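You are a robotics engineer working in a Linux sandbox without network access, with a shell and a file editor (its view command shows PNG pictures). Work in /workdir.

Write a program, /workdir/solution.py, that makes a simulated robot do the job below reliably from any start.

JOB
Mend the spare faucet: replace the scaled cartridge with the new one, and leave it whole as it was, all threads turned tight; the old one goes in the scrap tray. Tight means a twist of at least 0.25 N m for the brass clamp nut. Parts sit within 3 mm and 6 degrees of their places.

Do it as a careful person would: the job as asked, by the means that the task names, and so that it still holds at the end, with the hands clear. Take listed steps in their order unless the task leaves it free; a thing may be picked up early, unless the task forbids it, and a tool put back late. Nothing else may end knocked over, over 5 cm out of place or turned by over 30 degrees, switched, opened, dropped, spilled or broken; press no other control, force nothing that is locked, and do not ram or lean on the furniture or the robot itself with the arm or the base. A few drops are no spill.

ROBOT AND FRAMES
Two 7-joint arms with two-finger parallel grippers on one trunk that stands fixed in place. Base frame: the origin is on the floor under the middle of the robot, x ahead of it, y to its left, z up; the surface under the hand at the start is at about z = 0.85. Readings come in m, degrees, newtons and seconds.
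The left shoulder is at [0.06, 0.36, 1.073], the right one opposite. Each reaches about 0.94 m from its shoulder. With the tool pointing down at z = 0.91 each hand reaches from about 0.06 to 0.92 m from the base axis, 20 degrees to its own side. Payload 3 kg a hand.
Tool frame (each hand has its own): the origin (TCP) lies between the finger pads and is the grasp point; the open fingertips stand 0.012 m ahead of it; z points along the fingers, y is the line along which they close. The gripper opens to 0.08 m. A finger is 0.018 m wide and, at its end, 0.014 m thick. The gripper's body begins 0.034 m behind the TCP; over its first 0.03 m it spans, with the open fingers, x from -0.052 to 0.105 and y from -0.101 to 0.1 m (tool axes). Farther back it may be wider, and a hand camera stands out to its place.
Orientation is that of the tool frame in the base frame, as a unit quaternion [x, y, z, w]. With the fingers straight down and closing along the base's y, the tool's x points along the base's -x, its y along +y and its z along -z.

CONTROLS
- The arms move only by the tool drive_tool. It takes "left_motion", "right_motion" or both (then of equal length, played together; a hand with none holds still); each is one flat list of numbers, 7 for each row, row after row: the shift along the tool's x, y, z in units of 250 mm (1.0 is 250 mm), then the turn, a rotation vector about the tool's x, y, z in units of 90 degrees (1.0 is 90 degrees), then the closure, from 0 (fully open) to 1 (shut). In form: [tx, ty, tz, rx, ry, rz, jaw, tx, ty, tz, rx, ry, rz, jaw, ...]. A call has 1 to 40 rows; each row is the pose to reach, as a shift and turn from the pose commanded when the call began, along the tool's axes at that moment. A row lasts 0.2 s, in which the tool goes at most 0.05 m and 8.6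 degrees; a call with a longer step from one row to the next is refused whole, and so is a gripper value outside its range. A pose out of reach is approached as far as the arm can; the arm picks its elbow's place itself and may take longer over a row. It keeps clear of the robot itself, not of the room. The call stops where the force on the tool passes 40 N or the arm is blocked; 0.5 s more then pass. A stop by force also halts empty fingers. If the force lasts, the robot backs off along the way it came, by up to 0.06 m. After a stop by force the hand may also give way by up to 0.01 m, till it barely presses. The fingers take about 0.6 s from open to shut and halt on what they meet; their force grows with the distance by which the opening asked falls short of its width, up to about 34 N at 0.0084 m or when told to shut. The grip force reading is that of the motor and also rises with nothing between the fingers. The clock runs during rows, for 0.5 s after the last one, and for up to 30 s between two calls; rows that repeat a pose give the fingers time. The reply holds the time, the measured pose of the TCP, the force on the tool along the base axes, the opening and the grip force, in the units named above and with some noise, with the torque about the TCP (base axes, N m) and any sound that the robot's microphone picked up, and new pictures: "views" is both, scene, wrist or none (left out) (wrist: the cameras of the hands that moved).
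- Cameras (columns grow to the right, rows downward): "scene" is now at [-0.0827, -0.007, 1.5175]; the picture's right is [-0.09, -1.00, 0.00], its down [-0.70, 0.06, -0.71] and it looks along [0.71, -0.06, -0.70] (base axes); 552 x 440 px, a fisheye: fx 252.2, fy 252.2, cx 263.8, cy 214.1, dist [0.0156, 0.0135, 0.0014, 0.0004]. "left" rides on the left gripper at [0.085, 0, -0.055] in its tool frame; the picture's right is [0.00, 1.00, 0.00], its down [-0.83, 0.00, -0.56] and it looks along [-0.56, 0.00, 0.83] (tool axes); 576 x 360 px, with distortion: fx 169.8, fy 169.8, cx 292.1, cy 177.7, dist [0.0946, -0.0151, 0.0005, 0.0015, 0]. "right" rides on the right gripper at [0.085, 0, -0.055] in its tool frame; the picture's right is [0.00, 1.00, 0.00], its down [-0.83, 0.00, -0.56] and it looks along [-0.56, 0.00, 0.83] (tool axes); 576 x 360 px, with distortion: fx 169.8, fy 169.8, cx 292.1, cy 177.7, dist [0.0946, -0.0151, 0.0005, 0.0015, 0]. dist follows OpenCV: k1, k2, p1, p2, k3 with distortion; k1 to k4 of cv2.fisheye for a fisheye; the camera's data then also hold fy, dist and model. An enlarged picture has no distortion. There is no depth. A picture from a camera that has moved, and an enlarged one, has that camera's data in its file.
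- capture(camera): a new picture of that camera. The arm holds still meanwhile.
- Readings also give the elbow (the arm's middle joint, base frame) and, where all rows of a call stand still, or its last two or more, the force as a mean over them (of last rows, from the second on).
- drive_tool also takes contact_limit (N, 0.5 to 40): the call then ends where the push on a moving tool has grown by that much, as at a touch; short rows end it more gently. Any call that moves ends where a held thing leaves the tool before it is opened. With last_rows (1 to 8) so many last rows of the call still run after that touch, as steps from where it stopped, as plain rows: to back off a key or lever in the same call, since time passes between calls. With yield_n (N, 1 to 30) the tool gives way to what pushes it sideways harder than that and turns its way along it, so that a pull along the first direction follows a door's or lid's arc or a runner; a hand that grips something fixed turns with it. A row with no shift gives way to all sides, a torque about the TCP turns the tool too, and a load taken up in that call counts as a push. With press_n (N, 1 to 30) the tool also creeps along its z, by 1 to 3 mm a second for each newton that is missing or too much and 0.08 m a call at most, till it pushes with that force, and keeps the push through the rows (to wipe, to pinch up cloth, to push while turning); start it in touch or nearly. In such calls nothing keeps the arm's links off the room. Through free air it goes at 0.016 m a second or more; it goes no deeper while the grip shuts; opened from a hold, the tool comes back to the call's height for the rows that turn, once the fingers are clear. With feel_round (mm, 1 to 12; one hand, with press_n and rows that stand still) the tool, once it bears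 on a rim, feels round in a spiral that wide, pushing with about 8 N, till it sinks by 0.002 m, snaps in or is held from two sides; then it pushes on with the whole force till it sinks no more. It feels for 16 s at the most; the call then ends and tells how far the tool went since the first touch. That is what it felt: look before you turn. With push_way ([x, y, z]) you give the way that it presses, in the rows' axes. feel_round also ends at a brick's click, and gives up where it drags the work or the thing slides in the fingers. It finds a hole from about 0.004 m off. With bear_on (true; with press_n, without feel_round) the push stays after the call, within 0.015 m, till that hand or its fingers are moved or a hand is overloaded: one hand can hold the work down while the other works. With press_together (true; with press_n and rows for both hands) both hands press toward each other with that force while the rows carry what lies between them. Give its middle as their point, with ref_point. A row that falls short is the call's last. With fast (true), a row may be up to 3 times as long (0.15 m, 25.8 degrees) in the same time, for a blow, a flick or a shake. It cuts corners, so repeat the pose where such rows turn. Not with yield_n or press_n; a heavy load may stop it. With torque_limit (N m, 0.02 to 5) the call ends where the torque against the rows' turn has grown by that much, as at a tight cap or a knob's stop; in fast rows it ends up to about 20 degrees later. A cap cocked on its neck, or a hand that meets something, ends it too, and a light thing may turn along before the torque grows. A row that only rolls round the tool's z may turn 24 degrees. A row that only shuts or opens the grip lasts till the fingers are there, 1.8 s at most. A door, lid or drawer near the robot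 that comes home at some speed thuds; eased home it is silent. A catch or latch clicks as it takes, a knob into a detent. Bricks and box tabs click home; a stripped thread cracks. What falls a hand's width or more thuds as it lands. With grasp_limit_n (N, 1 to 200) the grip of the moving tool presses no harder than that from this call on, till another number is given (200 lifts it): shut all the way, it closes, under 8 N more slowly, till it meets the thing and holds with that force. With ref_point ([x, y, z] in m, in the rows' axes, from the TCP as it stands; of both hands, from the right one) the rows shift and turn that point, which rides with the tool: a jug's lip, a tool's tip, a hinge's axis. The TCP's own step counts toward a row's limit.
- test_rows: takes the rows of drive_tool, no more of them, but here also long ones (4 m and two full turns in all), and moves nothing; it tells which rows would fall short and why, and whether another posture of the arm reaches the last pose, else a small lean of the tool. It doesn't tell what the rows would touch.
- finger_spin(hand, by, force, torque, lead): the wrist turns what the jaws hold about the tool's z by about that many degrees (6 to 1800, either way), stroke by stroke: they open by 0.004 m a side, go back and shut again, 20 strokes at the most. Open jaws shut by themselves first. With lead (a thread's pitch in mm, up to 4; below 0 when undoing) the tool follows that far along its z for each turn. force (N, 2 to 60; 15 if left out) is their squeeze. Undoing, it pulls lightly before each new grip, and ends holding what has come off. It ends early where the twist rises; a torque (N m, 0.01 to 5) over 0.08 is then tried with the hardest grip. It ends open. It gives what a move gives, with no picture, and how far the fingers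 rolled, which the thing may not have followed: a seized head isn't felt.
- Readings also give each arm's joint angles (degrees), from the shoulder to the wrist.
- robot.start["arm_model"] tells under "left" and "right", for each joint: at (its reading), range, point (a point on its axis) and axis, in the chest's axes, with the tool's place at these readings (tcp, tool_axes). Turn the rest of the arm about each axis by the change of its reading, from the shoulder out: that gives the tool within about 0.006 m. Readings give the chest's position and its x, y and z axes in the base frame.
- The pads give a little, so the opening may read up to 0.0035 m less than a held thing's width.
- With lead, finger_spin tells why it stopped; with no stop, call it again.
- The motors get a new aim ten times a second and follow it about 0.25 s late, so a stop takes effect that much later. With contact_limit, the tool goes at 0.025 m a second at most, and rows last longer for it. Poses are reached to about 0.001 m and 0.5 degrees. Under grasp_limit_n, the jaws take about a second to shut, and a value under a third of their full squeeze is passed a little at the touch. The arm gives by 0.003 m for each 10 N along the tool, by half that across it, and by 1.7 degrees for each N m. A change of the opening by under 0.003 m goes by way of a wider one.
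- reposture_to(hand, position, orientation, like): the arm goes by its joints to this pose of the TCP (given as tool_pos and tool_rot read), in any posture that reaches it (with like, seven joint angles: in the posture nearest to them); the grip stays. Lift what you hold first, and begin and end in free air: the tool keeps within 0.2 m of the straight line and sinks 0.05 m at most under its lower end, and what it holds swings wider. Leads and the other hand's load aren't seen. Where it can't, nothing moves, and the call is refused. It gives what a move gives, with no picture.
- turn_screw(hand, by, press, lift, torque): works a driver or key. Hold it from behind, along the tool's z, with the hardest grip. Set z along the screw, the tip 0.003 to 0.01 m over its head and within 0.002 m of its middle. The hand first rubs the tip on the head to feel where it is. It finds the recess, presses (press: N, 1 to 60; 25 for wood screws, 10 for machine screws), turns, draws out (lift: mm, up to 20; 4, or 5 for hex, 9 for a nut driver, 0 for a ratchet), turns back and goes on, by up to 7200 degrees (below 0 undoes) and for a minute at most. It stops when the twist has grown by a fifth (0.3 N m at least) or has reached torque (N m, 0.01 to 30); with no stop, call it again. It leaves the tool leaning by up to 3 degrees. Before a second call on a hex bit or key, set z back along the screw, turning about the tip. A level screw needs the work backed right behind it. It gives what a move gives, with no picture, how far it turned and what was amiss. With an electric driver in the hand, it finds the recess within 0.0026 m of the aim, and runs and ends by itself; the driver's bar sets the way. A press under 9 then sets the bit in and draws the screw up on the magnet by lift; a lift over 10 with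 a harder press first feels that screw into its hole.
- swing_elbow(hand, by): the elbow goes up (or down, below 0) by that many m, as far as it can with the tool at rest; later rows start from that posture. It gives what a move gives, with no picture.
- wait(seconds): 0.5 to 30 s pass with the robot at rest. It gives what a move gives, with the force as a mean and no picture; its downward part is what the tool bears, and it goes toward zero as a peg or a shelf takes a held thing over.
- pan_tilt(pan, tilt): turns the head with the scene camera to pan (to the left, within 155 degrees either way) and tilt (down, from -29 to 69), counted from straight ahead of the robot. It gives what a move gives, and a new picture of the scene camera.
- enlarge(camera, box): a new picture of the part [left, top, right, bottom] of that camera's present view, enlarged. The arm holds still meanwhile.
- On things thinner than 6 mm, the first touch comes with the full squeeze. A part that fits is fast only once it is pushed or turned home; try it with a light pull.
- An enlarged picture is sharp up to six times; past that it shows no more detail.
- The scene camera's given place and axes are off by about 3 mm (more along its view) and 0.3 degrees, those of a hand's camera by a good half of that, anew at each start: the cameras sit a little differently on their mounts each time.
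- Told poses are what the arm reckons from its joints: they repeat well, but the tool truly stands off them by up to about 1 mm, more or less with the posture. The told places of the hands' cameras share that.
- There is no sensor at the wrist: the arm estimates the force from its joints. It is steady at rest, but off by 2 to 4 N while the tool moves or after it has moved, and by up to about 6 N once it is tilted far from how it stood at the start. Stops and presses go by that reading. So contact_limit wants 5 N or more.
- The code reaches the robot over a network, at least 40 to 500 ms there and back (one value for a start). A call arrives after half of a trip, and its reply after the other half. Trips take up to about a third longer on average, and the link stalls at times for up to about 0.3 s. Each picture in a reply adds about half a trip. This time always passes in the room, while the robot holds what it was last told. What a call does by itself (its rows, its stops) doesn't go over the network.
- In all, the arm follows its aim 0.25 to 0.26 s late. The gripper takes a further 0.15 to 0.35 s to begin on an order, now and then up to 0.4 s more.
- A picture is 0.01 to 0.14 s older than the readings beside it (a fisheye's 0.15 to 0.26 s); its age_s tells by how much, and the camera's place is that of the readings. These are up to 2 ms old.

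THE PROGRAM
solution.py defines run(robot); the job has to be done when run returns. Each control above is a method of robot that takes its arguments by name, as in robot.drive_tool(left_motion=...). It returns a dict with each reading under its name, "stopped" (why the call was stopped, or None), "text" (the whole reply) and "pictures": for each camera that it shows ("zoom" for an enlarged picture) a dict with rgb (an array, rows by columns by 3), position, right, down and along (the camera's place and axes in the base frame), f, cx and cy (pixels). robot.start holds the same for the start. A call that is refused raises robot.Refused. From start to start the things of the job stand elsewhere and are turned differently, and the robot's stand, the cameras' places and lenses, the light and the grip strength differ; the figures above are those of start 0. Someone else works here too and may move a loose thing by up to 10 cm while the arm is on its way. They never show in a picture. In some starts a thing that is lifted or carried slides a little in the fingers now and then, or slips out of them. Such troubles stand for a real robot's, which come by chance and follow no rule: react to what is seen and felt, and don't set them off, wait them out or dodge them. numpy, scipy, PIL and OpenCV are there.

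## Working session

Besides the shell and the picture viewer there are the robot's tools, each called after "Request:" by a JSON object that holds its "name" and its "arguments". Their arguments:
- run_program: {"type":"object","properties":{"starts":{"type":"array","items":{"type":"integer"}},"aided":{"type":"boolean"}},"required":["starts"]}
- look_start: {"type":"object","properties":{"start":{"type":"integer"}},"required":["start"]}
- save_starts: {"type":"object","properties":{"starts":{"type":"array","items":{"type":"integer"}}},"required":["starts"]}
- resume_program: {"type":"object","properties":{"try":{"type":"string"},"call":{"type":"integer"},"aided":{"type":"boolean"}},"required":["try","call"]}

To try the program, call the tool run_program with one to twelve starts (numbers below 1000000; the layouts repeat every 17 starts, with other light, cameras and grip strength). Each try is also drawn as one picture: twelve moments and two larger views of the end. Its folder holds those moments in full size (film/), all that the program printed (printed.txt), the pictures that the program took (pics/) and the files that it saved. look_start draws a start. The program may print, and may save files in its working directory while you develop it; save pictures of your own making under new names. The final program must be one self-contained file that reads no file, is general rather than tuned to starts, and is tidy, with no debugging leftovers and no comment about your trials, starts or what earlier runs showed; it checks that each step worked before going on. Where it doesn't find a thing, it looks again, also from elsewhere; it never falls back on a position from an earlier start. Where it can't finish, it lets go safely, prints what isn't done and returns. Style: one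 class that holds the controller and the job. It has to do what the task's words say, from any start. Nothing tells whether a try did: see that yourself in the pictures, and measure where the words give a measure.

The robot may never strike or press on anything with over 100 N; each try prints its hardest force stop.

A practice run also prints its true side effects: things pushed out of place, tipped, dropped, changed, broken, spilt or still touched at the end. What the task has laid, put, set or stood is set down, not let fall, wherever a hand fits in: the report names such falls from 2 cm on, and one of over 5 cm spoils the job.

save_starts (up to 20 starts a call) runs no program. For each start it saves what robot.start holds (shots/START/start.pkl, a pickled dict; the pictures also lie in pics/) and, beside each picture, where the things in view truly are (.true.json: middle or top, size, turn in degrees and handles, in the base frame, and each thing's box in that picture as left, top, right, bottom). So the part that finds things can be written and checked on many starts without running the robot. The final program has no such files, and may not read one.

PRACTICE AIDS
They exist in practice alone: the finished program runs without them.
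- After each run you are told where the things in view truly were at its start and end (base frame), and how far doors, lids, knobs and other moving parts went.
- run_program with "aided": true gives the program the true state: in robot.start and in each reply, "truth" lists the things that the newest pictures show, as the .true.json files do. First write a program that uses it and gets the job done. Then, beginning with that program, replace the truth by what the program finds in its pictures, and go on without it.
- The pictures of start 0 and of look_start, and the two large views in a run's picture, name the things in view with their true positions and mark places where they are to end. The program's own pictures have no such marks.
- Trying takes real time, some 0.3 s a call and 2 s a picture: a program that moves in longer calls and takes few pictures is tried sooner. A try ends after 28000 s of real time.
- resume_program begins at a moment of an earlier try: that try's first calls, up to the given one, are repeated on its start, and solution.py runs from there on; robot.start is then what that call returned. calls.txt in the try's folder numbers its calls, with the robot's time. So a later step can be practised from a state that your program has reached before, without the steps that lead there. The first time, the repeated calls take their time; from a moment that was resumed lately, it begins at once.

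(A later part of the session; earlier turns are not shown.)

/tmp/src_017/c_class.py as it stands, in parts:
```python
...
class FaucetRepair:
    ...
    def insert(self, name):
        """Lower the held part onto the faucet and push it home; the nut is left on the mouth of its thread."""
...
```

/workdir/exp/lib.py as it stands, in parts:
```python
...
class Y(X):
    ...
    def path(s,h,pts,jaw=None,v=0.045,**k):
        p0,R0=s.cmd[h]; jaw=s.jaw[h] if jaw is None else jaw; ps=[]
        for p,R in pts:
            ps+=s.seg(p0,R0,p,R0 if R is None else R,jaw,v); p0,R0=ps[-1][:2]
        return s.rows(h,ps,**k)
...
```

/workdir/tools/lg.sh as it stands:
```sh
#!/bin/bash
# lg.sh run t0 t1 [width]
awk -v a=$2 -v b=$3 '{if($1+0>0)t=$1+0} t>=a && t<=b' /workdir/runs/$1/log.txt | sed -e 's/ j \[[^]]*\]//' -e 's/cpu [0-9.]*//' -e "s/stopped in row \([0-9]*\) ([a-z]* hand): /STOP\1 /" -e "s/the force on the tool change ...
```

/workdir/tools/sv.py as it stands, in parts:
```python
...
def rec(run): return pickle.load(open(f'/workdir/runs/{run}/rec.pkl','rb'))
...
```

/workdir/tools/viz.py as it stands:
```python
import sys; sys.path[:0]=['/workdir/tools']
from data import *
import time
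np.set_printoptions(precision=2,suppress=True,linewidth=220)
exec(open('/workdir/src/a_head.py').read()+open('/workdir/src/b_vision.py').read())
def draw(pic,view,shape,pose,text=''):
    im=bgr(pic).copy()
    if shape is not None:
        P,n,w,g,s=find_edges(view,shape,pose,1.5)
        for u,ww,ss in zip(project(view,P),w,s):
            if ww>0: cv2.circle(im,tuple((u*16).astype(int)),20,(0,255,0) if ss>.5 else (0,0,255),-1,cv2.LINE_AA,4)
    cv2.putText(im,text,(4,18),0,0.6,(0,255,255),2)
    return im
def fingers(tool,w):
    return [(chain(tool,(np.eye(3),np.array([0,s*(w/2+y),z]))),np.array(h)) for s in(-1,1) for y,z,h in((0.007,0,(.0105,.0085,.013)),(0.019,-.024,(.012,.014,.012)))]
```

Request:
{"name": "run_program", "arguments": {"starts": [0,1,2,5,8,15,6,10,11,12,7,9], "aided": true}}

```text
start 0: the program ran to its end; ended at 537 s after 292 calls; force stops 0; side effects: none; picture: runs/017_start0/film.png
truly, at the start (base frame, m): faucet body middle [0.704, 0.053, 0.907], turned -93.0 degrees; cartridge middle [0.46, 0.06, 0.862], turned -74.0 degrees; chrome cover middle [0.706, 0.09, 0.975], turned -93.0 degrees; faucet lever middle [0.704, 0.059, 1.009], turned -93.0 degrees; spare scrap top [0.77, -0.24, 0.854], turned -90.0 degrees; spares pad middle [0.536, 0.127, 0.853], turned -75.0 degrees; side plate middle [0.575, -0.28, 0.86], turned -90.0 degrees
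truly, at the end (base frame, m): faucet body middle [0.704, 0.053, 0.907], turned -93.0 degrees; cartridge middle [0.705, 0.09, 0.977], turned 110.0 degrees; chrome cover middle [0.706, 0.09, 0.975], turned -93.0 degrees; faucet lever middle [0.704, 0.059, 1.009], turned -93.0 degrees; scaled cartridge middle [0.772, -0.238, 0.884], turned -136.0 degrees; spare scrap top [0.77, -0.24, 0.854], turned -90.0 degrees; side plate middle [0.575, -0.28, 0.86], turned -90.0 degrees
The clamp nut took a twist of 0.63 N m.
The faucet is mended.

start 1: the program ran to its end; ended at 552 s after 287 calls; force stops 0; side effects: none; picture: runs/017_start1/film.png
truly, at the start (base frame, m): faucet body middle [0.749, 0.098, 0.907], turned -72.0 degrees; cartridge middle [0.524, -0.013, 0.88], turned 89.0 degrees; chrome cover middle [0.737, 0.133, 0.975], turned -72.0 degrees; faucet lever middle [0.747, 0.103, 1.009], turned -72.0 degrees; spare scrap top [0.77, -0.24, 0.854], turned -90.0 degrees; side plate middle [0.575, -0.28, 0.86], turned -90.0 degrees; scrap tray middle [0.77, -0.24, 0.865], turned -90.0 degrees; spares pad middle [0.54, 0.13, 0.853], turned -90.0 degrees; faucet leaflet middle [0.988, -0.123, 0.983], turned -96.0 degrees
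truly, at the end (base frame, m): faucet body middle [0.748, 0.098, 0.907], turned -73.0 degrees; cartridge middle [0.737, 0.133, 0.977], turned 106.0 degrees; chrome cover middle [0.737, 0.133, 0.975], turned -114.0 degrees; faucet lever middle [0.746, 0.103, 1.009], turned -72.0 degrees; scaled cartridge middle [0.771, -0.239, 0.884], turned -127.0 degrees; spare scrap top [0.77, -0.24, 0.854], turned -90.0 degrees; side plate middle [0.575, -0.28, 0.86], turned -90.0 degrees
the chrome cover slipped out of the fingers; taking the step up again
The clamp nut took a twist of 0.62 N m.
The faucet is mended.

start 2: the program ran to its end; ended at 479 s after 279 calls; force stops 0; side effects: none; picture: runs/017_start2/film.png
truly, at the start (base frame, m): faucet body middle [0.616, 0.058, 0.907], turned -105.0 degrees; cartridge middle [0.472, -0.066, 0.88], turned -41.0 degrees; chrome cover middle [0.626, 0.093, 0.975], turned -105.0 degrees; faucet lever middle [0.618, 0.063, 1.009], turned -105.0 degrees; spare scrap top [0.67, -0.24, 0.854], turned -90.0 degrees; scrap tray middle [0.67, -0.24, 0.865], turned -90.0 degrees; side plate middle [0.475, -0.28, 0.86], turned -90.0 degrees; faucet leaflet middle [0.898, -0.106, 0.983], turned -85.0 degrees
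truly, at the end (base frame, m): faucet body middle [0.615, 0.058, 0.907], turned -105.0 degrees; cartridge middle [0.624, 0.094, 0.977], turned -99.0 degrees; chrome cover middle [0.625, 0.093, 0.975], turned -111.0 degrees; faucet lever middle [0.617, 0.063, 1.009], turned -105.0 degrees; scaled cartridge middle [0.671, -0.239, 0.884], turned -130.0 degrees; spare scrap top [0.67, -0.24, 0.854], turned -90.0 degrees; side plate middle [0.475, -0.28, 0.86], turned -90.0 degrees; dish rack middle [0.59, -0.68, 0.913], turned -90.0 degrees
The clamp nut took a twist of 0.69 N m.
The faucet is mended.

start 5: the program ran to its end; ended at 512 s after 298 calls; force stops 0; side effects: spare cover is still touched; picture: runs/017_start5/film.png
truly, at the start (base frame, m): faucet body middle [0.734, 0.068, 0.907], turned -77.0 degrees; cartridge middle [0.587, -0.084, 0.88], turned 96.0 degrees; chrome cover middle [0.726, 0.103, 0.975], turned -77.0 degrees; faucet lever middle [0.732, 0.073, 1.009], turned -77.0 degrees; spare scrap top [0.77, -0.24, 0.854], turned -90.0 degrees; side plate middle [0.575, -0.28, 0.86], turned -90.0 degrees; spares pad middle [0.54, 0.13, 0.853], turned -90.0 degrees; scrap tray middle [0.77, -0.24, 0.865], turned -90.0 degrees
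truly, at the end (base frame, m): faucet body middle [0.732, 0.068, 0.907], turned -77.0 degrees; cartridge middle [0.724, 0.103, 0.977], turned 114.0 degrees; brass clamp nut middle [0.724, 0.104, 0.972], turned 133.0 degrees; chrome cover middle [0.502, 0.011, 0.877], turned -51.0 degrees; faucet lever middle [0.592, -0.012, 0.866], turned -120.0 degrees; scaled cartridge middle [0.768, -0.241, 0.884], turned -110.0 degrees; spare scrap top [0.77, -0.24, 0.854], turned -90.0 degrees; spares pad middle [0.541, 0.13, 0.853], turned -90.0 degrees; side plate middle [0.575, -0.28, 0.86], turned -90.0 degrees; scrap tray middle [0.77, -0.24, 0.865], turned -90.0 degrees
 twist of 0.58 N m.
the chrome cover slipped out of the fingers; taking the step up again
the chrome cover did not touch down; taking the step up again
the chrome cover did not touch down
the chrome cover did not touch down
the chrome cover did not touch down
Stopped: the hands cannot be freed. Not done: fit the chrome cover, fit the lever
the chrome cover did not touch down
the chrome cover did not touch down
the chrome cover did not touch down
The hands are not clear: the hands cannot be freed

start 8: the program ran to its end; ended at 508 s after 264 calls; force stops 0; side effects: none; picture: runs/017_start8/film.png
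truly, at the start (base frame, m): faucet body middle [0.582, 0.009, 0.907], turned -64.0 degrees; cartridge middle [0.332, -0.032, 0.88], turned -152.0 degrees; chrome cover middle [0.566, 0.042, 0.975], turned -64.0 degrees; faucet lever middle [0.58, 0.014, 1.009], turned -64.0 degrees; spare scrap top [0.62, -0.24, 0.854], turned -90.0 degrees; scrap tray middle [0.62, -0.24, 0.865], turned -90.0 degrees; spares pad middle [0.39, 0.13, 0.853], turned -90.0 degrees; side plate middle [0.425, -0.28, 0.86], turned -90.0 degrees; faucet leaflet middle [0.833, -0.052, 0.983], turned -88.0 degrees
truly, at the end (base frame, m): faucet body middle [0.582, 0.01, 0.907], turned -64.0 degrees; cartridge middle [0.566, 0.043, 0.977], turned -117.0 degrees; chrome cover middle [0.566, 0.043, 0.975], turned -64.0 degrees; faucet lever middle [0.58, 0.015, 1.009], turned -64.0 degrees; scaled cartridge middle [0.619, -0.241, 0.884], turned 173.0 degrees; spare scrap top [0.62, -0.24, 0.854], turned -90.0 degrees; side plate middle [0.425, -0.28, 0.86], turned -90.0 degrees; dish rack middle [0.54, -0.68, 0.913], turned -90.0 degrees; scrap tray middle [0.62, -0.24, 0.865], turned -90.0 degrees
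The clamp nut took a twist of 0.70 N m.
The faucet is mended.

start 15: the program ran to its end; ended at 556 s after 307 calls; force stops 0; side effects: none; picture: runs/017_start15/film.png
truly, at the start (base frame, m): faucet body middle [0.628, 0.126, 0.907], turned -71.0 degrees; cartridge middle [0.432, 0.034, 0.88], turned 57.0 degrees; chrome cover middle [0.616, 0.161, 0.975], turned -71.0 degrees; faucet lever middle [0.626, 0.131, 1.009], turned -71.0 degrees; spare scrap top [0.67, -0.19, 0.854], turned -90.0 degrees; side plate middle [0.475, -0.23, 0.86], turned -90.0 degrees; scrap tray middle [0.67, -0.19, 0.865], turned -90.0 degrees; spares pad middle [0.44, 0.18, 0.853], turned -90.0 degrees
truly, at the end (base frame, m): faucet body middle [0.627, 0.126, 0.907], turned -72.0 degrees; cartridge middle [0.616, 0.16, 0.977], turned 73.0 degrees; chrome cover middle [0.616, 0.161, 0.975], turned 142.0 degrees; faucet lever middle [0.625, 0.131, 1.009], turned -73.0 degrees; scaled cartridge middle [0.668, -0.189, 0.884], turned 26.0 degrees; spare scrap top [0.67, -0.19, 0.854], turned -90.0 degrees; dish rack middle [0.59, -0.63, 0.913], turned -90.0 degrees; side plate middle [0.475, -0.23, 0.86], turned -90.0 degrees
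the chrome cover slipped out of the fingers; taking the step up again
The clamp nut took a twist of 0.87 N m.
The faucet is mended.

start 6: the program ran to its end; ended at 427 s after 263 calls; force stops 0; side effects: none; picture: runs/017_start6/film.png
truly, at the start (base frame, m): faucet body middle [0.691, 0.143, 0.907], turned -78.0 degrees; cartridge middle [0.552, 0.045, 0.88], turned -61.0 degrees; chrome cover middle [0.684, 0.179, 0.975], turned -78.0 degrees; faucet lever middle [0.69, 0.149, 1.009], turned -78.0 degrees; spare scrap top [0.72, -0.19, 0.854], turned -90.0 degrees; scrap tray middle [0.72, -0.19, 0.865], turned -90.0 degrees; side plate middle [0.525, -0.23, 0.86], turned -90.0 degrees; spares pad middle [0.49, 0.18, 0.853], turned -90.0 degrees; faucet leaflet middle [0.958, -0.026, 0.983], turned -86.0 degrees
truly, at the end (base frame, m): faucet body middle [0.69, 0.143, 0.907], turned -78.0 degrees; cartridge middle [0.682, 0.179, 0.977], turned -59.0 degrees; chrome cover middle [0.683, 0.179, 0.975], turned -69.0 degrees; faucet lever middle [0.689, 0.148, 1.009], turned -79.0 degrees; scaled cartridge middle [0.719, -0.191, 0.884], turned -112.0 degrees; spare scrap top [0.72, -0.19, 0.854], turned -90.0 degrees; dish rack middle [0.64, -0.63, 0.913], turned -90.0 degrees; side plate middle [0.525, -0.23, 0.86], turned -90.0 degrees
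The clamp nut took a twist of 0.52 N m.
The faucet is mended.

start 10: the program ran to its end; ended at 421 s after 259 calls; force stops 0; side effects: none; picture: runs/017_start10/film.png
truly, at the start (base frame, m): faucet body middle [0.738, -0.005, 0.907], turned -63.0 degrees; cartridge middle [0.623, 0.22, 0.88], turned 57.0 degrees; chrome cover middle [0.721, 0.027, 0.975], turned -63.0 degrees; faucet lever middle [0.735, -0.001, 1.009], turned -63.0 degrees; spare scrap top [0.77, -0.24, 0.854], turned -90.0 degrees; side plate middle [0.575, -0.28, 0.86], turned -90.0 degrees; spares pad middle [0.54, 0.13, 0.853], turned -90.0 degrees
truly, at the end (base frame, m): faucet body middle [0.737, -0.004, 0.907], turned -63.0 degrees; cartridge middle [0.721, 0.028, 0.977], turned 61.0 degrees; chrome cover middle [0.72, 0.028, 0.975], turned -35.0 degrees; faucet lever middle [0.735, 0.001, 1.009], turned -62.0 degrees; scaled cartridge middle [0.768, -0.242, 0.884], turned -84.0 degrees; spare scrap top [0.77, -0.24, 0.854], turned -90.0 degrees; side plate middle [0.575, -0.28, 0.86], turned -90.0 degrees
The clamp nut took a twist of 0.74 N m.
The faucet is mended.

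start 11: the program ran to its end; ended at 482 s after 235 calls; force stops 0; side effects: none; picture: runs/017_start11/film.png
truly, at the start (base frame, m): faucet body middle [0.771, 0.221, 0.907], turned -84.0 degrees; cartridge middle [0.528, 0.361, 0.88], turned -80.0 degrees; chrome cover middle [0.767, 0.257, 0.975], turned -84.0 degrees; faucet lever middle [0.77, 0.226, 1.009], turned -84.0 degrees; spare scrap top [0.82, -0.09, 0.854], turned -90.0 degrees; side plate middle [0.625, -0.13, 0.86], turned -90.0 degrees; scrap tray middle [0.82, -0.09, 0.865], turned -90.0 degrees
truly, at the end (base frame, m): faucet body middle [0.771, 0.221, 0.907], turned -84.0 degrees; cartridge middle [0.528, 0.361, 0.88], turned -80.0 degrees; brass clamp nut middle [0.561, 0.161, 0.864], turned -52.0 degrees; chrome cover middle [0.681, 0.065, 0.867], turned 1.0 degrees; faucet lever middle [0.63, 0.135, 0.866], turned -121.0 degrees; scaled cartridge middle [0.596, 0.026, 0.88], turned -75.0 degrees; spare scrap top [0.82, -0.09, 0.854], turned -90.0 degrees; spares pad middle [0.59, 0.28, 0.853], turned -90.0 degrees; dish rack middle [0.74, -0.53, 0.913], turned -90.0 degrees
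Stopped: too many attempts. Not done: scrap the scaled cartridge, fit the new cartridge, fit the clamp nut, fi

start 12: the program ran to its end; ended at 377 s after 241 calls; force stops 0; side effects: none; picture: runs/017_start12/film.png
truly, at the start (base frame, m): faucet body middle [0.567, 0.167, 0.907], turned -91.0 degrees; cartridge middle [0.426, 0.197, 0.886], turned -169.0 degrees; chrome cover middle [0.568, 0.203, 0.975], turned -91.0 degrees; faucet lever middle [0.568, 0.172, 1.009], turned -91.0 degrees; spare scrap top [0.62, -0.09, 0.854], turned -90.0 degrees; scrap tray middle [0.62, -0.09, 0.865], turned -90.0 degrees; side plate middle [0.425, -0.13, 0.86], turned -90.0 degrees; faucet leaflet middle [0.851, 0.076, 0.983], turned -85.0 degrees; spares pad middle [0.387, 0.169, 0.853], turned -77.0 degrees
truly, at the end (base frame, m): faucet body middle [0.567, 0.167, 0.907], turned -91.0 degrees; cartridge middle [0.569, 0.203, 0.977], turned 175.0 degrees; chrome cover middle [0.568, 0.204, 0.975], turned -131.0 degrees; faucet lever middle [0.567, 0.172, 1.009], turned -91.0 degrees; scaled cartridge middle [0.622, -0.092, 0.884], turned -140.0 degrees; spare scrap top [0.62, -0.09, 0.854], turned -90.0 degrees; dish rack middle [0.54, -0.53, 0.913], turned -90.0 degrees
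The clamp nut took a twist of 0.66 N m.
The faucet is mended.

start 7: the program ran to its end; ended at 410 s after 245 calls; force stops 0; side effects: none; picture: runs/017_start7/film.png
truly, at the start (base frame, m): faucet body middle [0.623, 0.135, 0.907], turned -107.0 degrees; cartridge middle [0.385, 0.148, 0.886], turned -13.0 degrees; chrome cover middle [0.634, 0.17, 0.975], turned -107.0 degrees; faucet lever middle [0.625, 0.14, 1.009], turned -107.0 degrees; spare scrap top [0.67, -0.14, 0.854], turned -90.0 degrees; scrap tray middle [0.67, -0.14, 0.865], turned -90.0 degrees; spares pad middle [0.436, 0.151, 0.853], turned -84.0 degrees; faucet leaflet middle [0.868, 0.037, 0.983], turned -83.0 degrees; side plate middle [0.475, -0.18, 0.86], turned -90.0 degrees
truly, at the end (base frame, m): faucet body middle [0.623, 0.135, 0.907], turned -107.0 degrees; cartridge middle [0.634, 0.17, 0.977], turned -44.0 degrees; chrome cover middle [0.634, 0.17, 0.975], turned 52.0 degrees; faucet lever middle [0.625, 0.14, 1.009], turned -107.0 degrees; scaled cartridge middle [0.673, -0.121, 0.884], turned -40.0 degrees; spare scrap top [0.67, -0.14, 0.854], turned -90.0 degrees; dish rack middle [0.59, -0.58, 0.913], turned -90.0 degrees; side plate middle [0.475, -0.18, 0.86], turned -90.0 degrees
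The clamp nut took a twist of 0.57 N m.
The faucet is mended.

start 9: the program ran to its end; ended at 456 s after 239 calls; force stops 0; side effects: none; picture: runs/017_start9/film.png
truly, at the start (base frame, m): faucet body middle [0.594, 0.049, 0.907], turned -115.0 degrees; cartridge middle [0.318, 0.189, 0.886], turned 43.0 degrees; chrome cover middle [0.61, 0.082, 0.975], turned -115.0 degrees; faucet lever middle [0.596, 0.054, 1.009], turned -115.0 degrees; spare scrap top [0.62, -0.19, 0.854], turned -90.0 degrees; scrap tray middle [0.62, -0.19, 0.865], turned -90.0 degrees; side plate middle [0.425, -0.23, 0.86], turned -90.0 degrees; faucet leaflet middle [0.834, -0.087, 0.983], turned -86.0 degrees; spares pad middle [0.368, 0.186, 0.853], turned -88.0 degrees
truly, at the end (base frame, m): faucet body middle [0.594, 0.049, 0.907], turned -115.0 degrees; chrome cover middle [0.609, 0.082, 0.975], turned -112.0 degrees; faucet lever middle [0.596, 0.054, 1.009], turned -116.0 degrees; scaled cartridge middle [0.609, -0.171, 0.884], turned -40.0 degrees; spare scrap top [0.62, -0.19, 0.854], turned -90.0 degrees; dish rack middle [0.54, -0.63, 0.913], turned -90.0 degrees; side plate middle [0.425, -0.23, 0.86], turned -90.0 degrees
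The clamp nut took a twist of 0.72 N m.
The faucet is mended.
```

```bash
cd /workdir; grep -n "slipped" runs/017_start5/log.txt | head; tools/lg.sh 017_start5 370 470 230 | head -70
```

```text
379:the chrome cover slipped out of the fingers; taking the step up again
 372.5 . 220 drive l 12 {'torque_limit': 0.3} [726.1 104.2 976.4] y-179.4 t0.3 F [5.8, 2.1, 1.2] Tz -0.09 w 0.0412 29.3 
 374.1 . 221 drive l 1 [726.1 104.1 976.4] y-179.5 t0.4 F [-0.3, 0.1, 0.3] Tz -0.03 w 0.0592 0.0 
 376.9 . 222 drive l 11 [725.2 103.7 975.8] y69.5 t0.2 F [-1.3, 1.1, -2.3] Tz -0.08 w 0.0592 0.0 
 377.7 . 223 drive l 1 [724.2 103.4 976.7] y69.0 t0.2 F [-1.0, 0.0, -1.7] Tz -0.05 w 0.0592 0.0 
 379.4 . 224 drive l 1 [725. 103.5 976.5] y69.0 t0.3 F [-2.4, 0.3, -0.5] Tz -0.11 w 0.0403 28.7 
 381.3 . 225 drive l 12 {'torque_limit': 0.3} [725.2 103.3 976. ] y-33.4 t0.5 F [2.5, -2.9, 0.1] Tz 0.07 w 0.04 27.3 STOP7 the torque grew by the amount asked; the commanded pose is now the measured one
 382.1 . 226 drive l 1 [724.2 103.9 975.9] y-36.4 t0.4 F [2.4, -2.3, 0.3] Tz 0.66 w 0.0403 28.8 
 382.1 < tighten 0.5837 
 383.1 . 227 drive l 1 [724.2 104. 975.9] y-37.4 t0.4 F [-1.4, -0.7, 0.4] Tz 0.03 w 0.0583 0.0 
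The clamp nut took a twist of 0.58 N m.
 383.1 < screw_down 
 384.4 . 228 drive l 4 [ 724.6 105.1 1045.9] y-37.4 t0.4 F [-0.2, 0.5, -2.0] Tz -0.21 w 0.0583 0.1 
 384.4 > inspect clamp nut
 386.8 . 229 drive l 7 [ 724.1 105. 1056.5] y-77.1 t0.1 F [0.4, 0.0, -1.7] Tz -0.03 w 0.08 0.1 
 388.5 . 231 drive l 5 [ 724.5 105.4 1056.2] y23.8 t0.3 F [-0.4, 1.7, 0.3] Tz -0.02 w 0.08 0.0 
 390.2 . 233 drive l 5 [ 723.9 105.1 1056.9] y-77.4 t0.3 F [-1.3, 0.5, -1.5] Tz -0.03 w 0.08 0.1 
 390.2 fit#58 v[56, 57] 0.39 [723.5 104. 850. ] lean 0.0@0 x@-77.1
 390.2 fit#59 v[56, 57] 0.80 [723.5 104.1 850. ] lean 0.0@0 x@-77.1
 390.2 fit#60 v[56, 57] 0.90 [723.7 104.1 957.6] lean 0.1@133 x@-77.1
 390.2 < inspect clamp nut [723.7 104.1 957.6] lean 0.1@133 x@-77.1 TRUE [724. 104. 972.] tilt 0 yaw 133.0 z [0.958, 0.987]
 390.2 < is_home clamp nut True TRUE [724. 104. 972.] tilt 0 yaw 133.0 z [0.958, 0.987]
 390.2 < put_on clamp nut True TRUE [724. 104. 972.] tilt 0 yaw 133.0 z [0.958, 0.987]
 390.2 > put_on chrome cover
 390.2 > pick chrome cover (left, right)
 390.2 < plan_grasp chrome cover cost=0.3407 hand=left tool=[524.1 15.5 871.5] lean 179.7@-174 x@96.4 opening=0.0688 width=0.0488 TRUE [525. 15. 867.] tilt 0 yaw -60.0 z [0.85, 0.885]
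 394.7 . 234 drive l 11 [523.3 16.1 941.6] y-83.4 t0.4 F [-0.1, 0.2, -0.1] Tz -0.03 w 0.0691 0.1 
 394.7 fit#61 v[58] 0.82 [524.2 15.7 850.5] lean 1.3@-41 x@-47.6
 394.7 < confirm chrome cover True TRUE [525. 15. 867.] tilt 0 yaw -60.0 z [0.85, 0.885]
 395.9 . 236 drive l 2 [523.6 16.1 911.5] y-77.3 t0.4 F [-0.5, 0.6, 0.7] Tz 0.09 w 0.0691 0.0 
 398.5 . 237 drive l 10 {cl: 8} [523.1 16.6 871.9] y-77.3 t0.4 F [0.3, -0.5, 0.3] Tz 0.0 w 0.0691 0.2 
 400.2 . 238 drive l 1 [523.3 16.7 871.8] y-77.3 t0.4 F [0.5, -0.6, 0.5] Tz 0.03 w 0.0477 29.3 
 401.6 . 239 drive l 4 [523.2 16.5 902.1] y-77.3 t0.4 F [0.0, -1.0, -1.9] Tz -0.2 w 0.0477 28.8 
 401.6 fit#62 v[59] 0.83 [523.3 15.1 880.4] lean 1.5@19 x@-47.6
 401.6 < in_hand True [-1.4 0. 21.4] lean 1.6@132 x@29.8 
 401.6 < pick chrome cover left TRUE [524. 14. 898.] tilt 0 yaw -60.0 z [0.88, 0.915]
 401.6 > insert chrome cover
 403.8 . 241 drive l 11 [613.8 57.6 974.4] y-77.3 t0.7 F [-0.5, -0.9, -2.4] Tz -0.16 w 0.0 22.6 STOP7 the held thing left the tool; the commanded pose is now the measured one
the chrome cover slipped out of the fingers; taking the step up again
 403.8 > free_hands
 405.5 . 242 drive l 6 [ 612.1 55.7 1043.7] y-77.4 t0.7 F [-0.2, -0.3, -0.9] Tz -0.17 w 0.0 22.3 
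 405.5 < free_hands 
 405.5 > put_on chrome cover
 405.5 > inspect chrome cover
 408.3 . 243 drive l 7 [ 722.1 102.6 1056.4] y-77.5 t0.3 F [-0.5, -1.0, 0.8] Tz -0.13 w 0.08 0.1 
 410.0 . 245 drive l 5 [ 722.3 102.4 1057.2] y23.2 t0.2 F [-0.5, -0.4, 0.8] Tz 0.0 w 0.08 0.1 
 411.7 . 247 drive l 5 [ 722. 101.6 1057.1] y-77.5 t0.2 F [-0.6, -0.7, 1.2] Tz -0.02 w 0.08 0.0 
 411.7 fit#63 v[60, 61] 0.80 [723.6 104.1 850. ] lean 0.0@0 x@-77.1
 411.7 fit#64 v[60, 61] 0.38 [723.6 104. 850. ] lean 0.0@0 x@-77.0
 411.7 fit#65 v[60, 61] 0.21 [721. 108.4 958. ] lean 2.5@-20 x@-77.1
 411.7 fit#66 v[60, 61] 0.36 [ 723.3 102.3 1002.3] lean 55.2@90 x@90.0
 411.7 < inspect chrome cover TRUE [616. 61. 871.] tilt 171 yaw -50.0 z [0.849, 0.893]
 411.7 > pick chrome cover (left, right)
 411.7 > find chrome cover
 423.6 . 248 drive l 14 [ 549.2 78.9 1199.7] y-0.2 t15.1 F [-0.5, 0.4, -0.6] Tz -0.06 w 0.08 0.0 
 424.6 < suspects chrome cover ([616. 76. 850.], [588. -88. 850.], [656. 44. 850.], [996. 56. 850.]) TRUE [616. 61. 871.] tilt 171 yaw -50.0 z [0.849, 0.893]
 424.6 > examine chrome cover [616. 76. 850.]
 427.9 . 252 drive l 11 [602. 74.4 956. ] y-0.2 t0.4 F [-1.2, -0.4, -1.3] Tz -0.04 w 0.08 0.0 
 427.9 fit#67 v[64] 0.63 [617.4 60.1 887. ] lean 175.7@148 x@-179.9
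 431.1 . 254 drive l 10 [608.7 63.3 956.2] y59.7 t0.2 F [-0.7, -1.0, -0.6] Tz -0.02 w 0.08 0.1 
 431.1 fit#68 v[64, 65] 0.80 [618.2 59.4 887.8] lean 170.4@147 x@-179.6
 431.1 < examine chrome cover True TRUE [616. 61. 871.] tilt 171 yaw -50.0 z [0.849, 0.893]
 431.1 < find chrome cover TRUE [616. 61. 871.] tilt 171 yaw -50.0 z [0.849, 0.893]
 431.1 < plan_grasp chrome cover cost=136.5 hand=left tool=[615.2 61.3 874.5] lean 143.9@57 x@-142.3 opening=0.0688 width=0.0488 TRUE [616. 61. 871.] tilt 171 yaw -50.0 z [0.849, 0.893]
 435.0 . 256 drive l 9 [591.7 24.9 931. ] y41.1 t36.1 F [0.5, 1.8, 0.5] Tz -0.09 w 0.0691 0.0 
 435.0 fit#69 v[66] 0.69 [618.1 59.4 887.8] lean 170.7@151 x@-174.9
 435.0 < confirm chrome cover True TRUE [616. 61. 871.] tilt 171 yaw -50.0 z [0.849, 0.893]
 436.2 . 258 drive l 2 [602.6 38.2 905.9] y45.9 t35.9 F [-0.6, 1.1, 1.0] Tz -0.03 w 0.0691 0.0 
 437.0 . 259 drive l 1 [602.6 38.4 906. ] y45.9 t35.9 F [-0.7, 1.4, 0.9] Tz 0.01 w 0.0691 0.0 
 437.8 . 260 drive l 1 [604.3 40.7 907.1] y45.9 t35.9 F [-1.2, 0.6, 0.9] Tz -0.17 w 0.0691 0.0 
 440.3 . 261 drive l 10 {cl: 8} [615.2 61.3 874.6] y45.9 t35.9 F [-0.9, -0.7, 2.0] Tz -0.1 w 0.0691 0.0 
```

```bash
cd /workdir; grep -v " \. \|fit#" runs/017_start11/log.txt | awk '$1>185 && $1<330' | cut -c1-220 | head -70
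```

```text
 216.6    < unscrew   cpu 0.1 
 218.6    < in_hand True [-0.3 -0.4 18.2] lean 0.3@-170 x@111.9 cpu 0.1 
 218.6   < pull_off clamp nut   cpu 0.2   TRUE [ 768.  257. 1046.] tilt 0 yaw -52.0 z [1.031, 1.06]
 218.6   > set_down left
 218.6    < plan_set_down ([560. 160. 850.], 80, 0)  cpu 0.0 
 218.6    > lower left [560. 160. 850.] 80 0
 222.6     < in_hand True [-0.5 -0.3 18.3] lean 0.0@-173 x@111.9 cpu 0.1 
 232.8     < confirm clamp nut True  cpu 0.1   TRUE [561. 161. 864.] tilt 0 yaw -52.0 z [0.85, 0.879]
 232.8    < lower   cpu 0.3 
 232.8   < set_down   cpu 0.3 
 232.8  < take_off clamp nut True  cpu 1.2   TRUE [561. 161. 864.] tilt 0 yaw -52.0 z [0.85, 0.879]
 232.8  > scrap scaled cartridge
 232.8   > inspect scaled cartridge
 245.0   < inspect scaled cartridge [766.2 256.6 947.1] lean 0.1@-2 x@-84.7  cpu 0.7   TRUE [767. 257. 977.] tilt 0 yaw -84.0 z [0.947, 1.007]
 245.0   > pull_off scaled cartridge [766.2 256.6 947.1] lean 0.1@-2 x@-84.7
 259.5    < in_hand True [-0.3 -0.5 32.4] lean 2.0@0 x@-0.1 cpu 0.1 
 259.5   < pull_off scaled cartridge   cpu 0.1   TRUE [ 767.  258. 1062.] tilt 0 yaw -84.0 z [1.032, 1.092]
 259.5   < plan_set_down   cpu 0.1 
 259.5   > set_down left right
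 259.5    < plan_set_down ([596.  28. 850.], -80, 0)  cpu 0.0 
 259.5    > lower left [596.  28. 850.] -80 0
 264.0     < in_hand True [-0.5 -0.5 32.5] lean 1.7@1 x@-0.1 cpu 0.1 
 274.2     < confirm scaled cartridge True  cpu 0.1   TRUE [599.  28. 880.] tilt 0 yaw -80.0 z [0.85, 0.91]
 274.2    < lower   cpu 0.3 
 274.2   < set_down   cpu 0.3 
 274.2  < scrap scaled cartridge False  cpu 1.2   TRUE [599.  28. 880.] tilt 0 yaw -80.0 z [0.85, 0.91]
 274.2  > scrap scaled cartridge
 274.2   > pick scaled cartridge (right, left)
 274.2    < plan_grasp scaled cartridge cost=0.0914 hand=right tool=[597.9  27.9 882.5] lean 179.8@-11 x@-100.8 opening=0.0448 width=0.0248  cpu 1.4   TRUE [599.  28. 880.] tilt 0 yaw -80.0 z [0.85, 0.91]
 287.0    < confirm scaled cartridge True  cpu 0.1   TRUE [599.  28. 880.] tilt 0 yaw -80.0 z [0.85, 0.91]
 296.2    < in_hand True [ 0.1  1.2 36.9] lean 0.0@29 x@-164.8 cpu 0.1 
 296.2   < pick scaled cartridge right  cpu 1.7   TRUE [597.  28. 909.] tilt 0 yaw -80.0 z [0.879, 0.939]
 296.2   < plan_set_down   cpu 0.1 
 296.2   > set_down right left
 296.2    < plan_set_down ([596.  28. 850.], 80, 0)  cpu 0.0 
 296.2    > lower right [596.  28. 850.] 80 0
 298.8     < in_hand True [ 0.1  1.2 36.9] lean 0.0@30 x@-164.8 cpu 0.1 
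 309.6     < confirm scaled cartridge True  cpu 0.1   TRUE [598.  28. 880.] tilt 0 yaw -85.0 z [0.85, 0.91]
 309.6    < lower   cpu 0.3 
 309.6   < set_down   cpu 0.3 
 309.6  < scrap scaled cartridge False  cpu 2.1   TRUE [598.  28. 880.] tilt 0 yaw -85.0 z [0.85, 0.91]
 309.6  > scrap scaled cartridge
 309.6   > pick scaled cartridge (right, left)
 309.6    < plan_grasp scaled cartridge cost=0.1348 hand=right tool=[596.4  28.7 879.9] lean 179.9@-4 x@-93.7 opening=0.0448 width=0.0248  cpu 1.4   TRUE [598.  28. 880.] tilt 0 yaw -85.0 z [0.85, 0.91]
 313.4    < confirm scaled cartridge True  cpu 0.1   TRUE [598.  28. 880.] tilt 0 yaw -85.0 z [0.85, 0.91]
 322.6    < in_hand True [ 1.4  1.4 31.9] lean 0.0@-3 x@-165.1 cpu 0.1 
 322.6   < pick scaled cartridge right  cpu 1.7   TRUE [596.  28. 910.] tilt 0 yaw -85.0 z [0.88, 0.94]
 322.6   < plan_set_down   cpu 0.1 
 322.6   > set_down right left
 322.6    < plan_set_down ([596.  28. 850.], 100, 0)  cpu 0.0 
 322.6    > lower right [596.  28. 850.] 100 0
 325.2     < in_hand True [ 0.9  1.4 32.6] lean 0.0@-1 x@-165.1 cpu 0.1 
```

```bash
cd /workdir; tools/lg.sh 017_start5 440 475 230 | head -40; python3 - <<'E'
import pickle,sys
sys.path.insert(0,'tools')
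import numpy as np
from sv import *
r=rec('017s11') if True else None
print(r['places']['scrap tray'])
lf=r['leaflet']
import cv2
im=np.dstack([(r['room']>0)*120,(lf<=0)*255,(lf<=0)*255]).astype(np.uint8)
cv2.imwrite('v/a.png',cv2.resize(im[::-1,::-1],None,fx=3,fy=3,interpolation=cv2.INTER_NEAREST))
E
cat tools/sv.py | head -50
```

```text
 440.3 . 261 drive l 10 {cl: 8} [615.2 61.3 874.6] y45.9 t35.9 F [-0.9, -0.7, 2.0] Tz -0.1 w 0.0691 0.0 
 442.2 . 262 drive l 1 [615.1 61.3 874.8] y45.9 t35.9 F [-0.5, -0.5, 2.0] Tz -0.03 w 0.0484 29.4 
 443.6 . 263 drive l 4 [614.9 61.8 904.9] y45.9 t35.9 F [0.4, -0.4, 0.0] Tz -0.06 w 0.0484 28.6 
 443.6 fit#70 v[67] 0.52 [616.3 60.5 918.9] lean 171.1@147 x@-174.9
 443.6 fit#71 v[67] 0.54 [631.1 70.6 912.1] lean 166.9@-174 x@-174.5
 443.6 < in_hand True [-18.5 -5.1 3.1] lean 135.7@-179 x@126.5 
 443.6 < pick chrome cover left TRUE [615. 62. 901.] tilt 171 yaw -50.0 z [0.879, 0.923]
 443.6 > set_down left
 443.6 < plan_set_down ([500. 4. 850.], 40, 90) 
 443.6 > lower left [500. 4. 850.] 40 90
 447.4 . 265 drive l 14 [504.8 14.8 955.5] y39.8 t45.5 F [-1.8, 0.1, -2.7] Tz 0.1 w 0.0484 29.0 
 447.4 fit#72 v[68] 0.45 [518.4 14.8 942.3] lean 88.3@-140 x@128.7
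 447.4 fit#73 v[68] 0.43 [514.1 19.9 925.3] lean 90.4@-140 x@130.6
 447.4 < in_hand False [-18.5 -5.1 3.1] lean 135.7@-179 x@126.5 
 450.5 . 267 drive l 11 {cl: 10} [504.3 14.7 903.8] y39.9 t45.5 F [-0.7, 1.2, -3.8] Tz 0.13 w 0.0484 28.7 
 453.9 . 268 drive l 14 {cl: 5} [504.5 14.7 878.1] y39.9 t45.5 F [-1.7, 0.0, -3.2] Tz 0.23 w 0.0484 28.9 
the chrome cover did not touch down; taking the step up again
 453.9 > free_hands
 455.6 . 269 drive l 6 [542.8 47.8 927. ] y39.9 t45.5 F [-1.7, 0.6, -2.7] Tz 0.02 w 0.0484 28.6 
 455.6 > set_down left
 455.6 < plan_set_down ([500. 4. 850.], 40, 90) 
 455.6 > lower left [500. 4. 850.] 40 90
 457.1 . 270 drive l 4 [504.4 14.7 955.1] y39.9 t45.5 F [-0.1, 0.7, -3.0] Tz 0.13 w 0.0484 29.3 
 457.1 fit#74 v[69] 0.43 [518.3 14.9 942.2] lean 88.6@-140 x@129.0
 457.1 fit#75 v[69] 0.45 [513.9 20.1 925.2] lean 90.4@-140 x@130.6
 457.1 < in_hand False [-18.5 -5.1 3.1] lean 135.7@-179 x@126.5 
 460.2 . 272 drive l 11 {cl: 10} [504.3 14.7 904.2] y39.9 t45.5 F [-0.3, -0.3, -1.4] Tz 0.06 w 0.0484 28.6 
 463.6 . 273 drive l 14 {cl: 5} [504.9 14.7 878.1] y39.9 t45.5 F [-0.1, 1.3, -1.8] Tz 0.25 w 0.0484 28.8 
the chrome cover did not touch down
 463.6 > free_hands
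 465.3 . 274 drive l 6 [542.8 48.2 926.8] y39.9 t45.5 F [-1.2, -1.0, -0.1] Tz 0.02 w 0.0484 28.8 
 465.3 > set_down left
 465.3 < plan_set_down ([500. 4. 850.], 40, 90) 
 465.3 > lower left [500. 4. 850.] 40 90
 466.8 . 275 drive l 4 [504.5 14.6 954.7] y40.0 t45.6 F [0.4, 0.2, -2.2] Tz 0.0 w 0.0484 29.0 
 466.8 fit#76 v[70] 0.43 [518.4 14.7 941.8] lean 88.5@-140 x@129.0
 466.8 fit#77 v[70] 0.45 [514.5 19.3 924.6] lean 90.2@-140 x@130.6
 466.8 < in_hand False [-18.5 -5.1 3.1] lean 135.7@-179 x@126.5 
 469.9 . 277 drive l 11 {cl: 10} [504.3 14.4 903.2] y39.8 t45.6 F [0.0, -0.6, -1.2] Tz -0.02 w 0.0484 29.4 
 473.3 . 278 drive l 14 {cl: 5} [504.5 14.7 877.8] y39.9 t45.5 F [-0.2, 0.3, -0.8] Tz 0.15 w 0.0484 29.6 
# sv.py out cols scale run:v12 run:f7 ...   (views or fits from rec.pkl)
import sys; sys.path[:0]=['/workdir/tools']
from viz import *
import functools
@functools.cache
def rec(run): return pickle.load(open(f'/workdir/runs/{run}/rec.pkl','rb'))
def view_of(run,i,eye=None):
    e=rec(run)['views'][i]; v=make_view(e['pic'],e['eye'] if eye is None else eye,e['cast'],e['screens']); v.tool=e['tool']; v.pic=e['pic']; v.e=e; return v
def show(spec):
    run,k=spec.split(':'); run=run.replace('s','_start'); n=int(k[1:])
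    if k[0]=='v': return [draw(rec(run)['views'][n]['pic'],None,None,None,spec+' '+rec(run)['views'][n]['by'])]
    f=rec(run)['fits'][n]
    return [draw(rec(run)['views'][i]['pic'],view_of(run,i,e),f['shape'],f['pose'],f"{spec} {f['mark']:.2f}") for i,e in zip(f['views'],f['eyes'])]
if __name__=='__main__':
    ims=[cv2.resize(i,(576,358)) if i.shape[0]<400 else np.pad(cv2.resize(i,(358,358)),((0,0),(0,218),(0,0))) for s in sys.argv[4:] for i in show(s)]
    mont(ims,sys.argv[1],int(sys.argv[2]),float(sys.argv[3]))Traceback (most recent call last):
  File "<stdin>", line 5, in <module>
  File "/workdir/tools/sv.py", line 6, in rec
    def rec(run): return pickle.load(open(f'/workdir/runs/{run}/rec.pkl','rb'))
                                     ~~~~^^^^^^^^^^^^^^^^^^^^^^^^^^^^^^^^^^^^^
FileNotFoundError: [Errno 2] No such file or directory: '/workdir/runs/017s11/rec.pkl'
```

View /workdir/runs/017_start11/film.png

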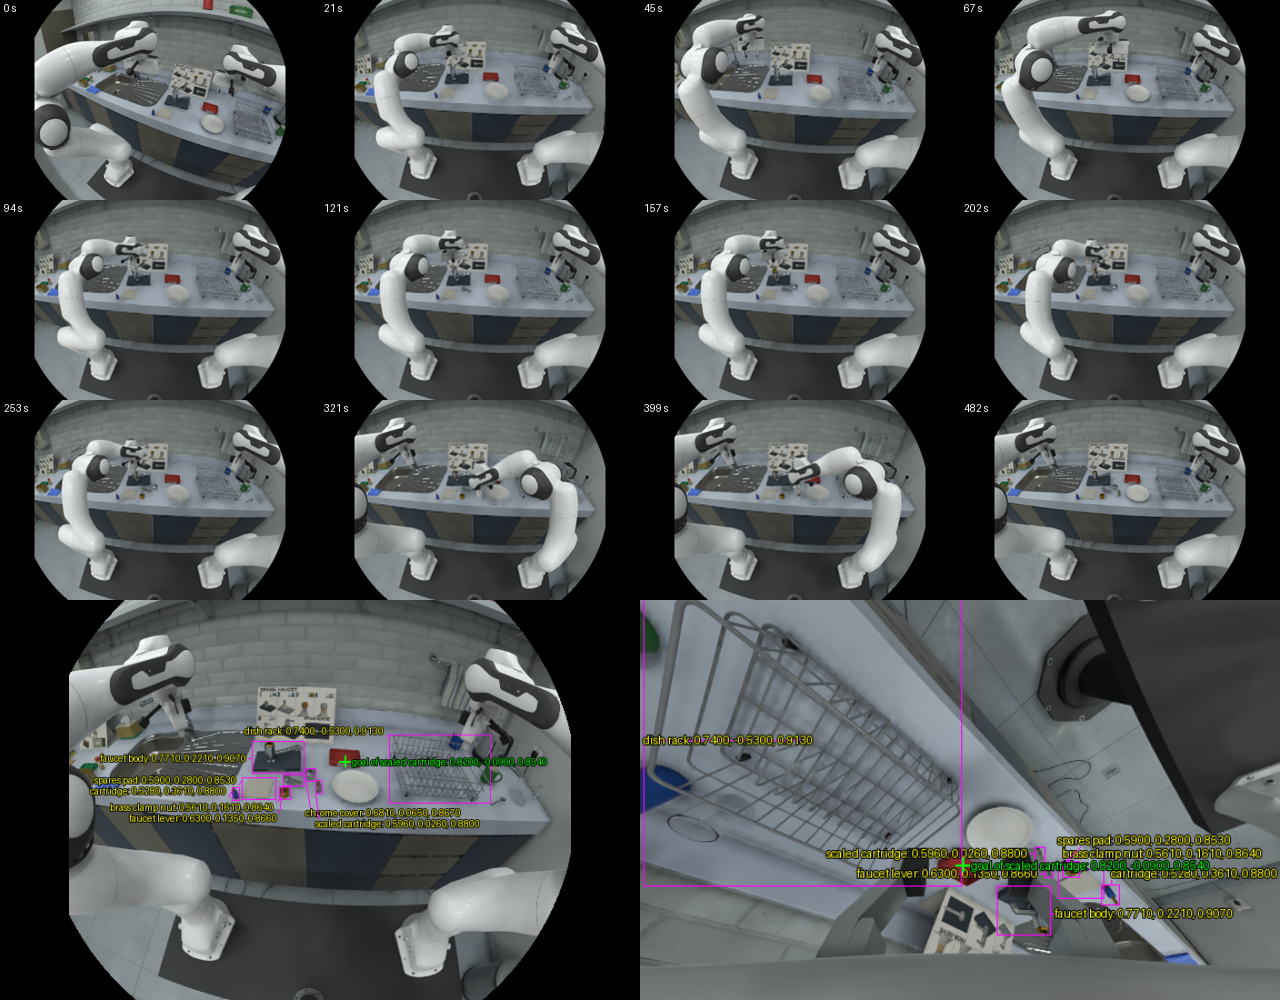

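```bash
cd /workdir; python3 tools/sv.py v/a.png 2 1 017s5:f69 017s5:f70 017s5:f71 017s5:f72 017s5:v67 017s5:v68
```

```text
(no output)
```

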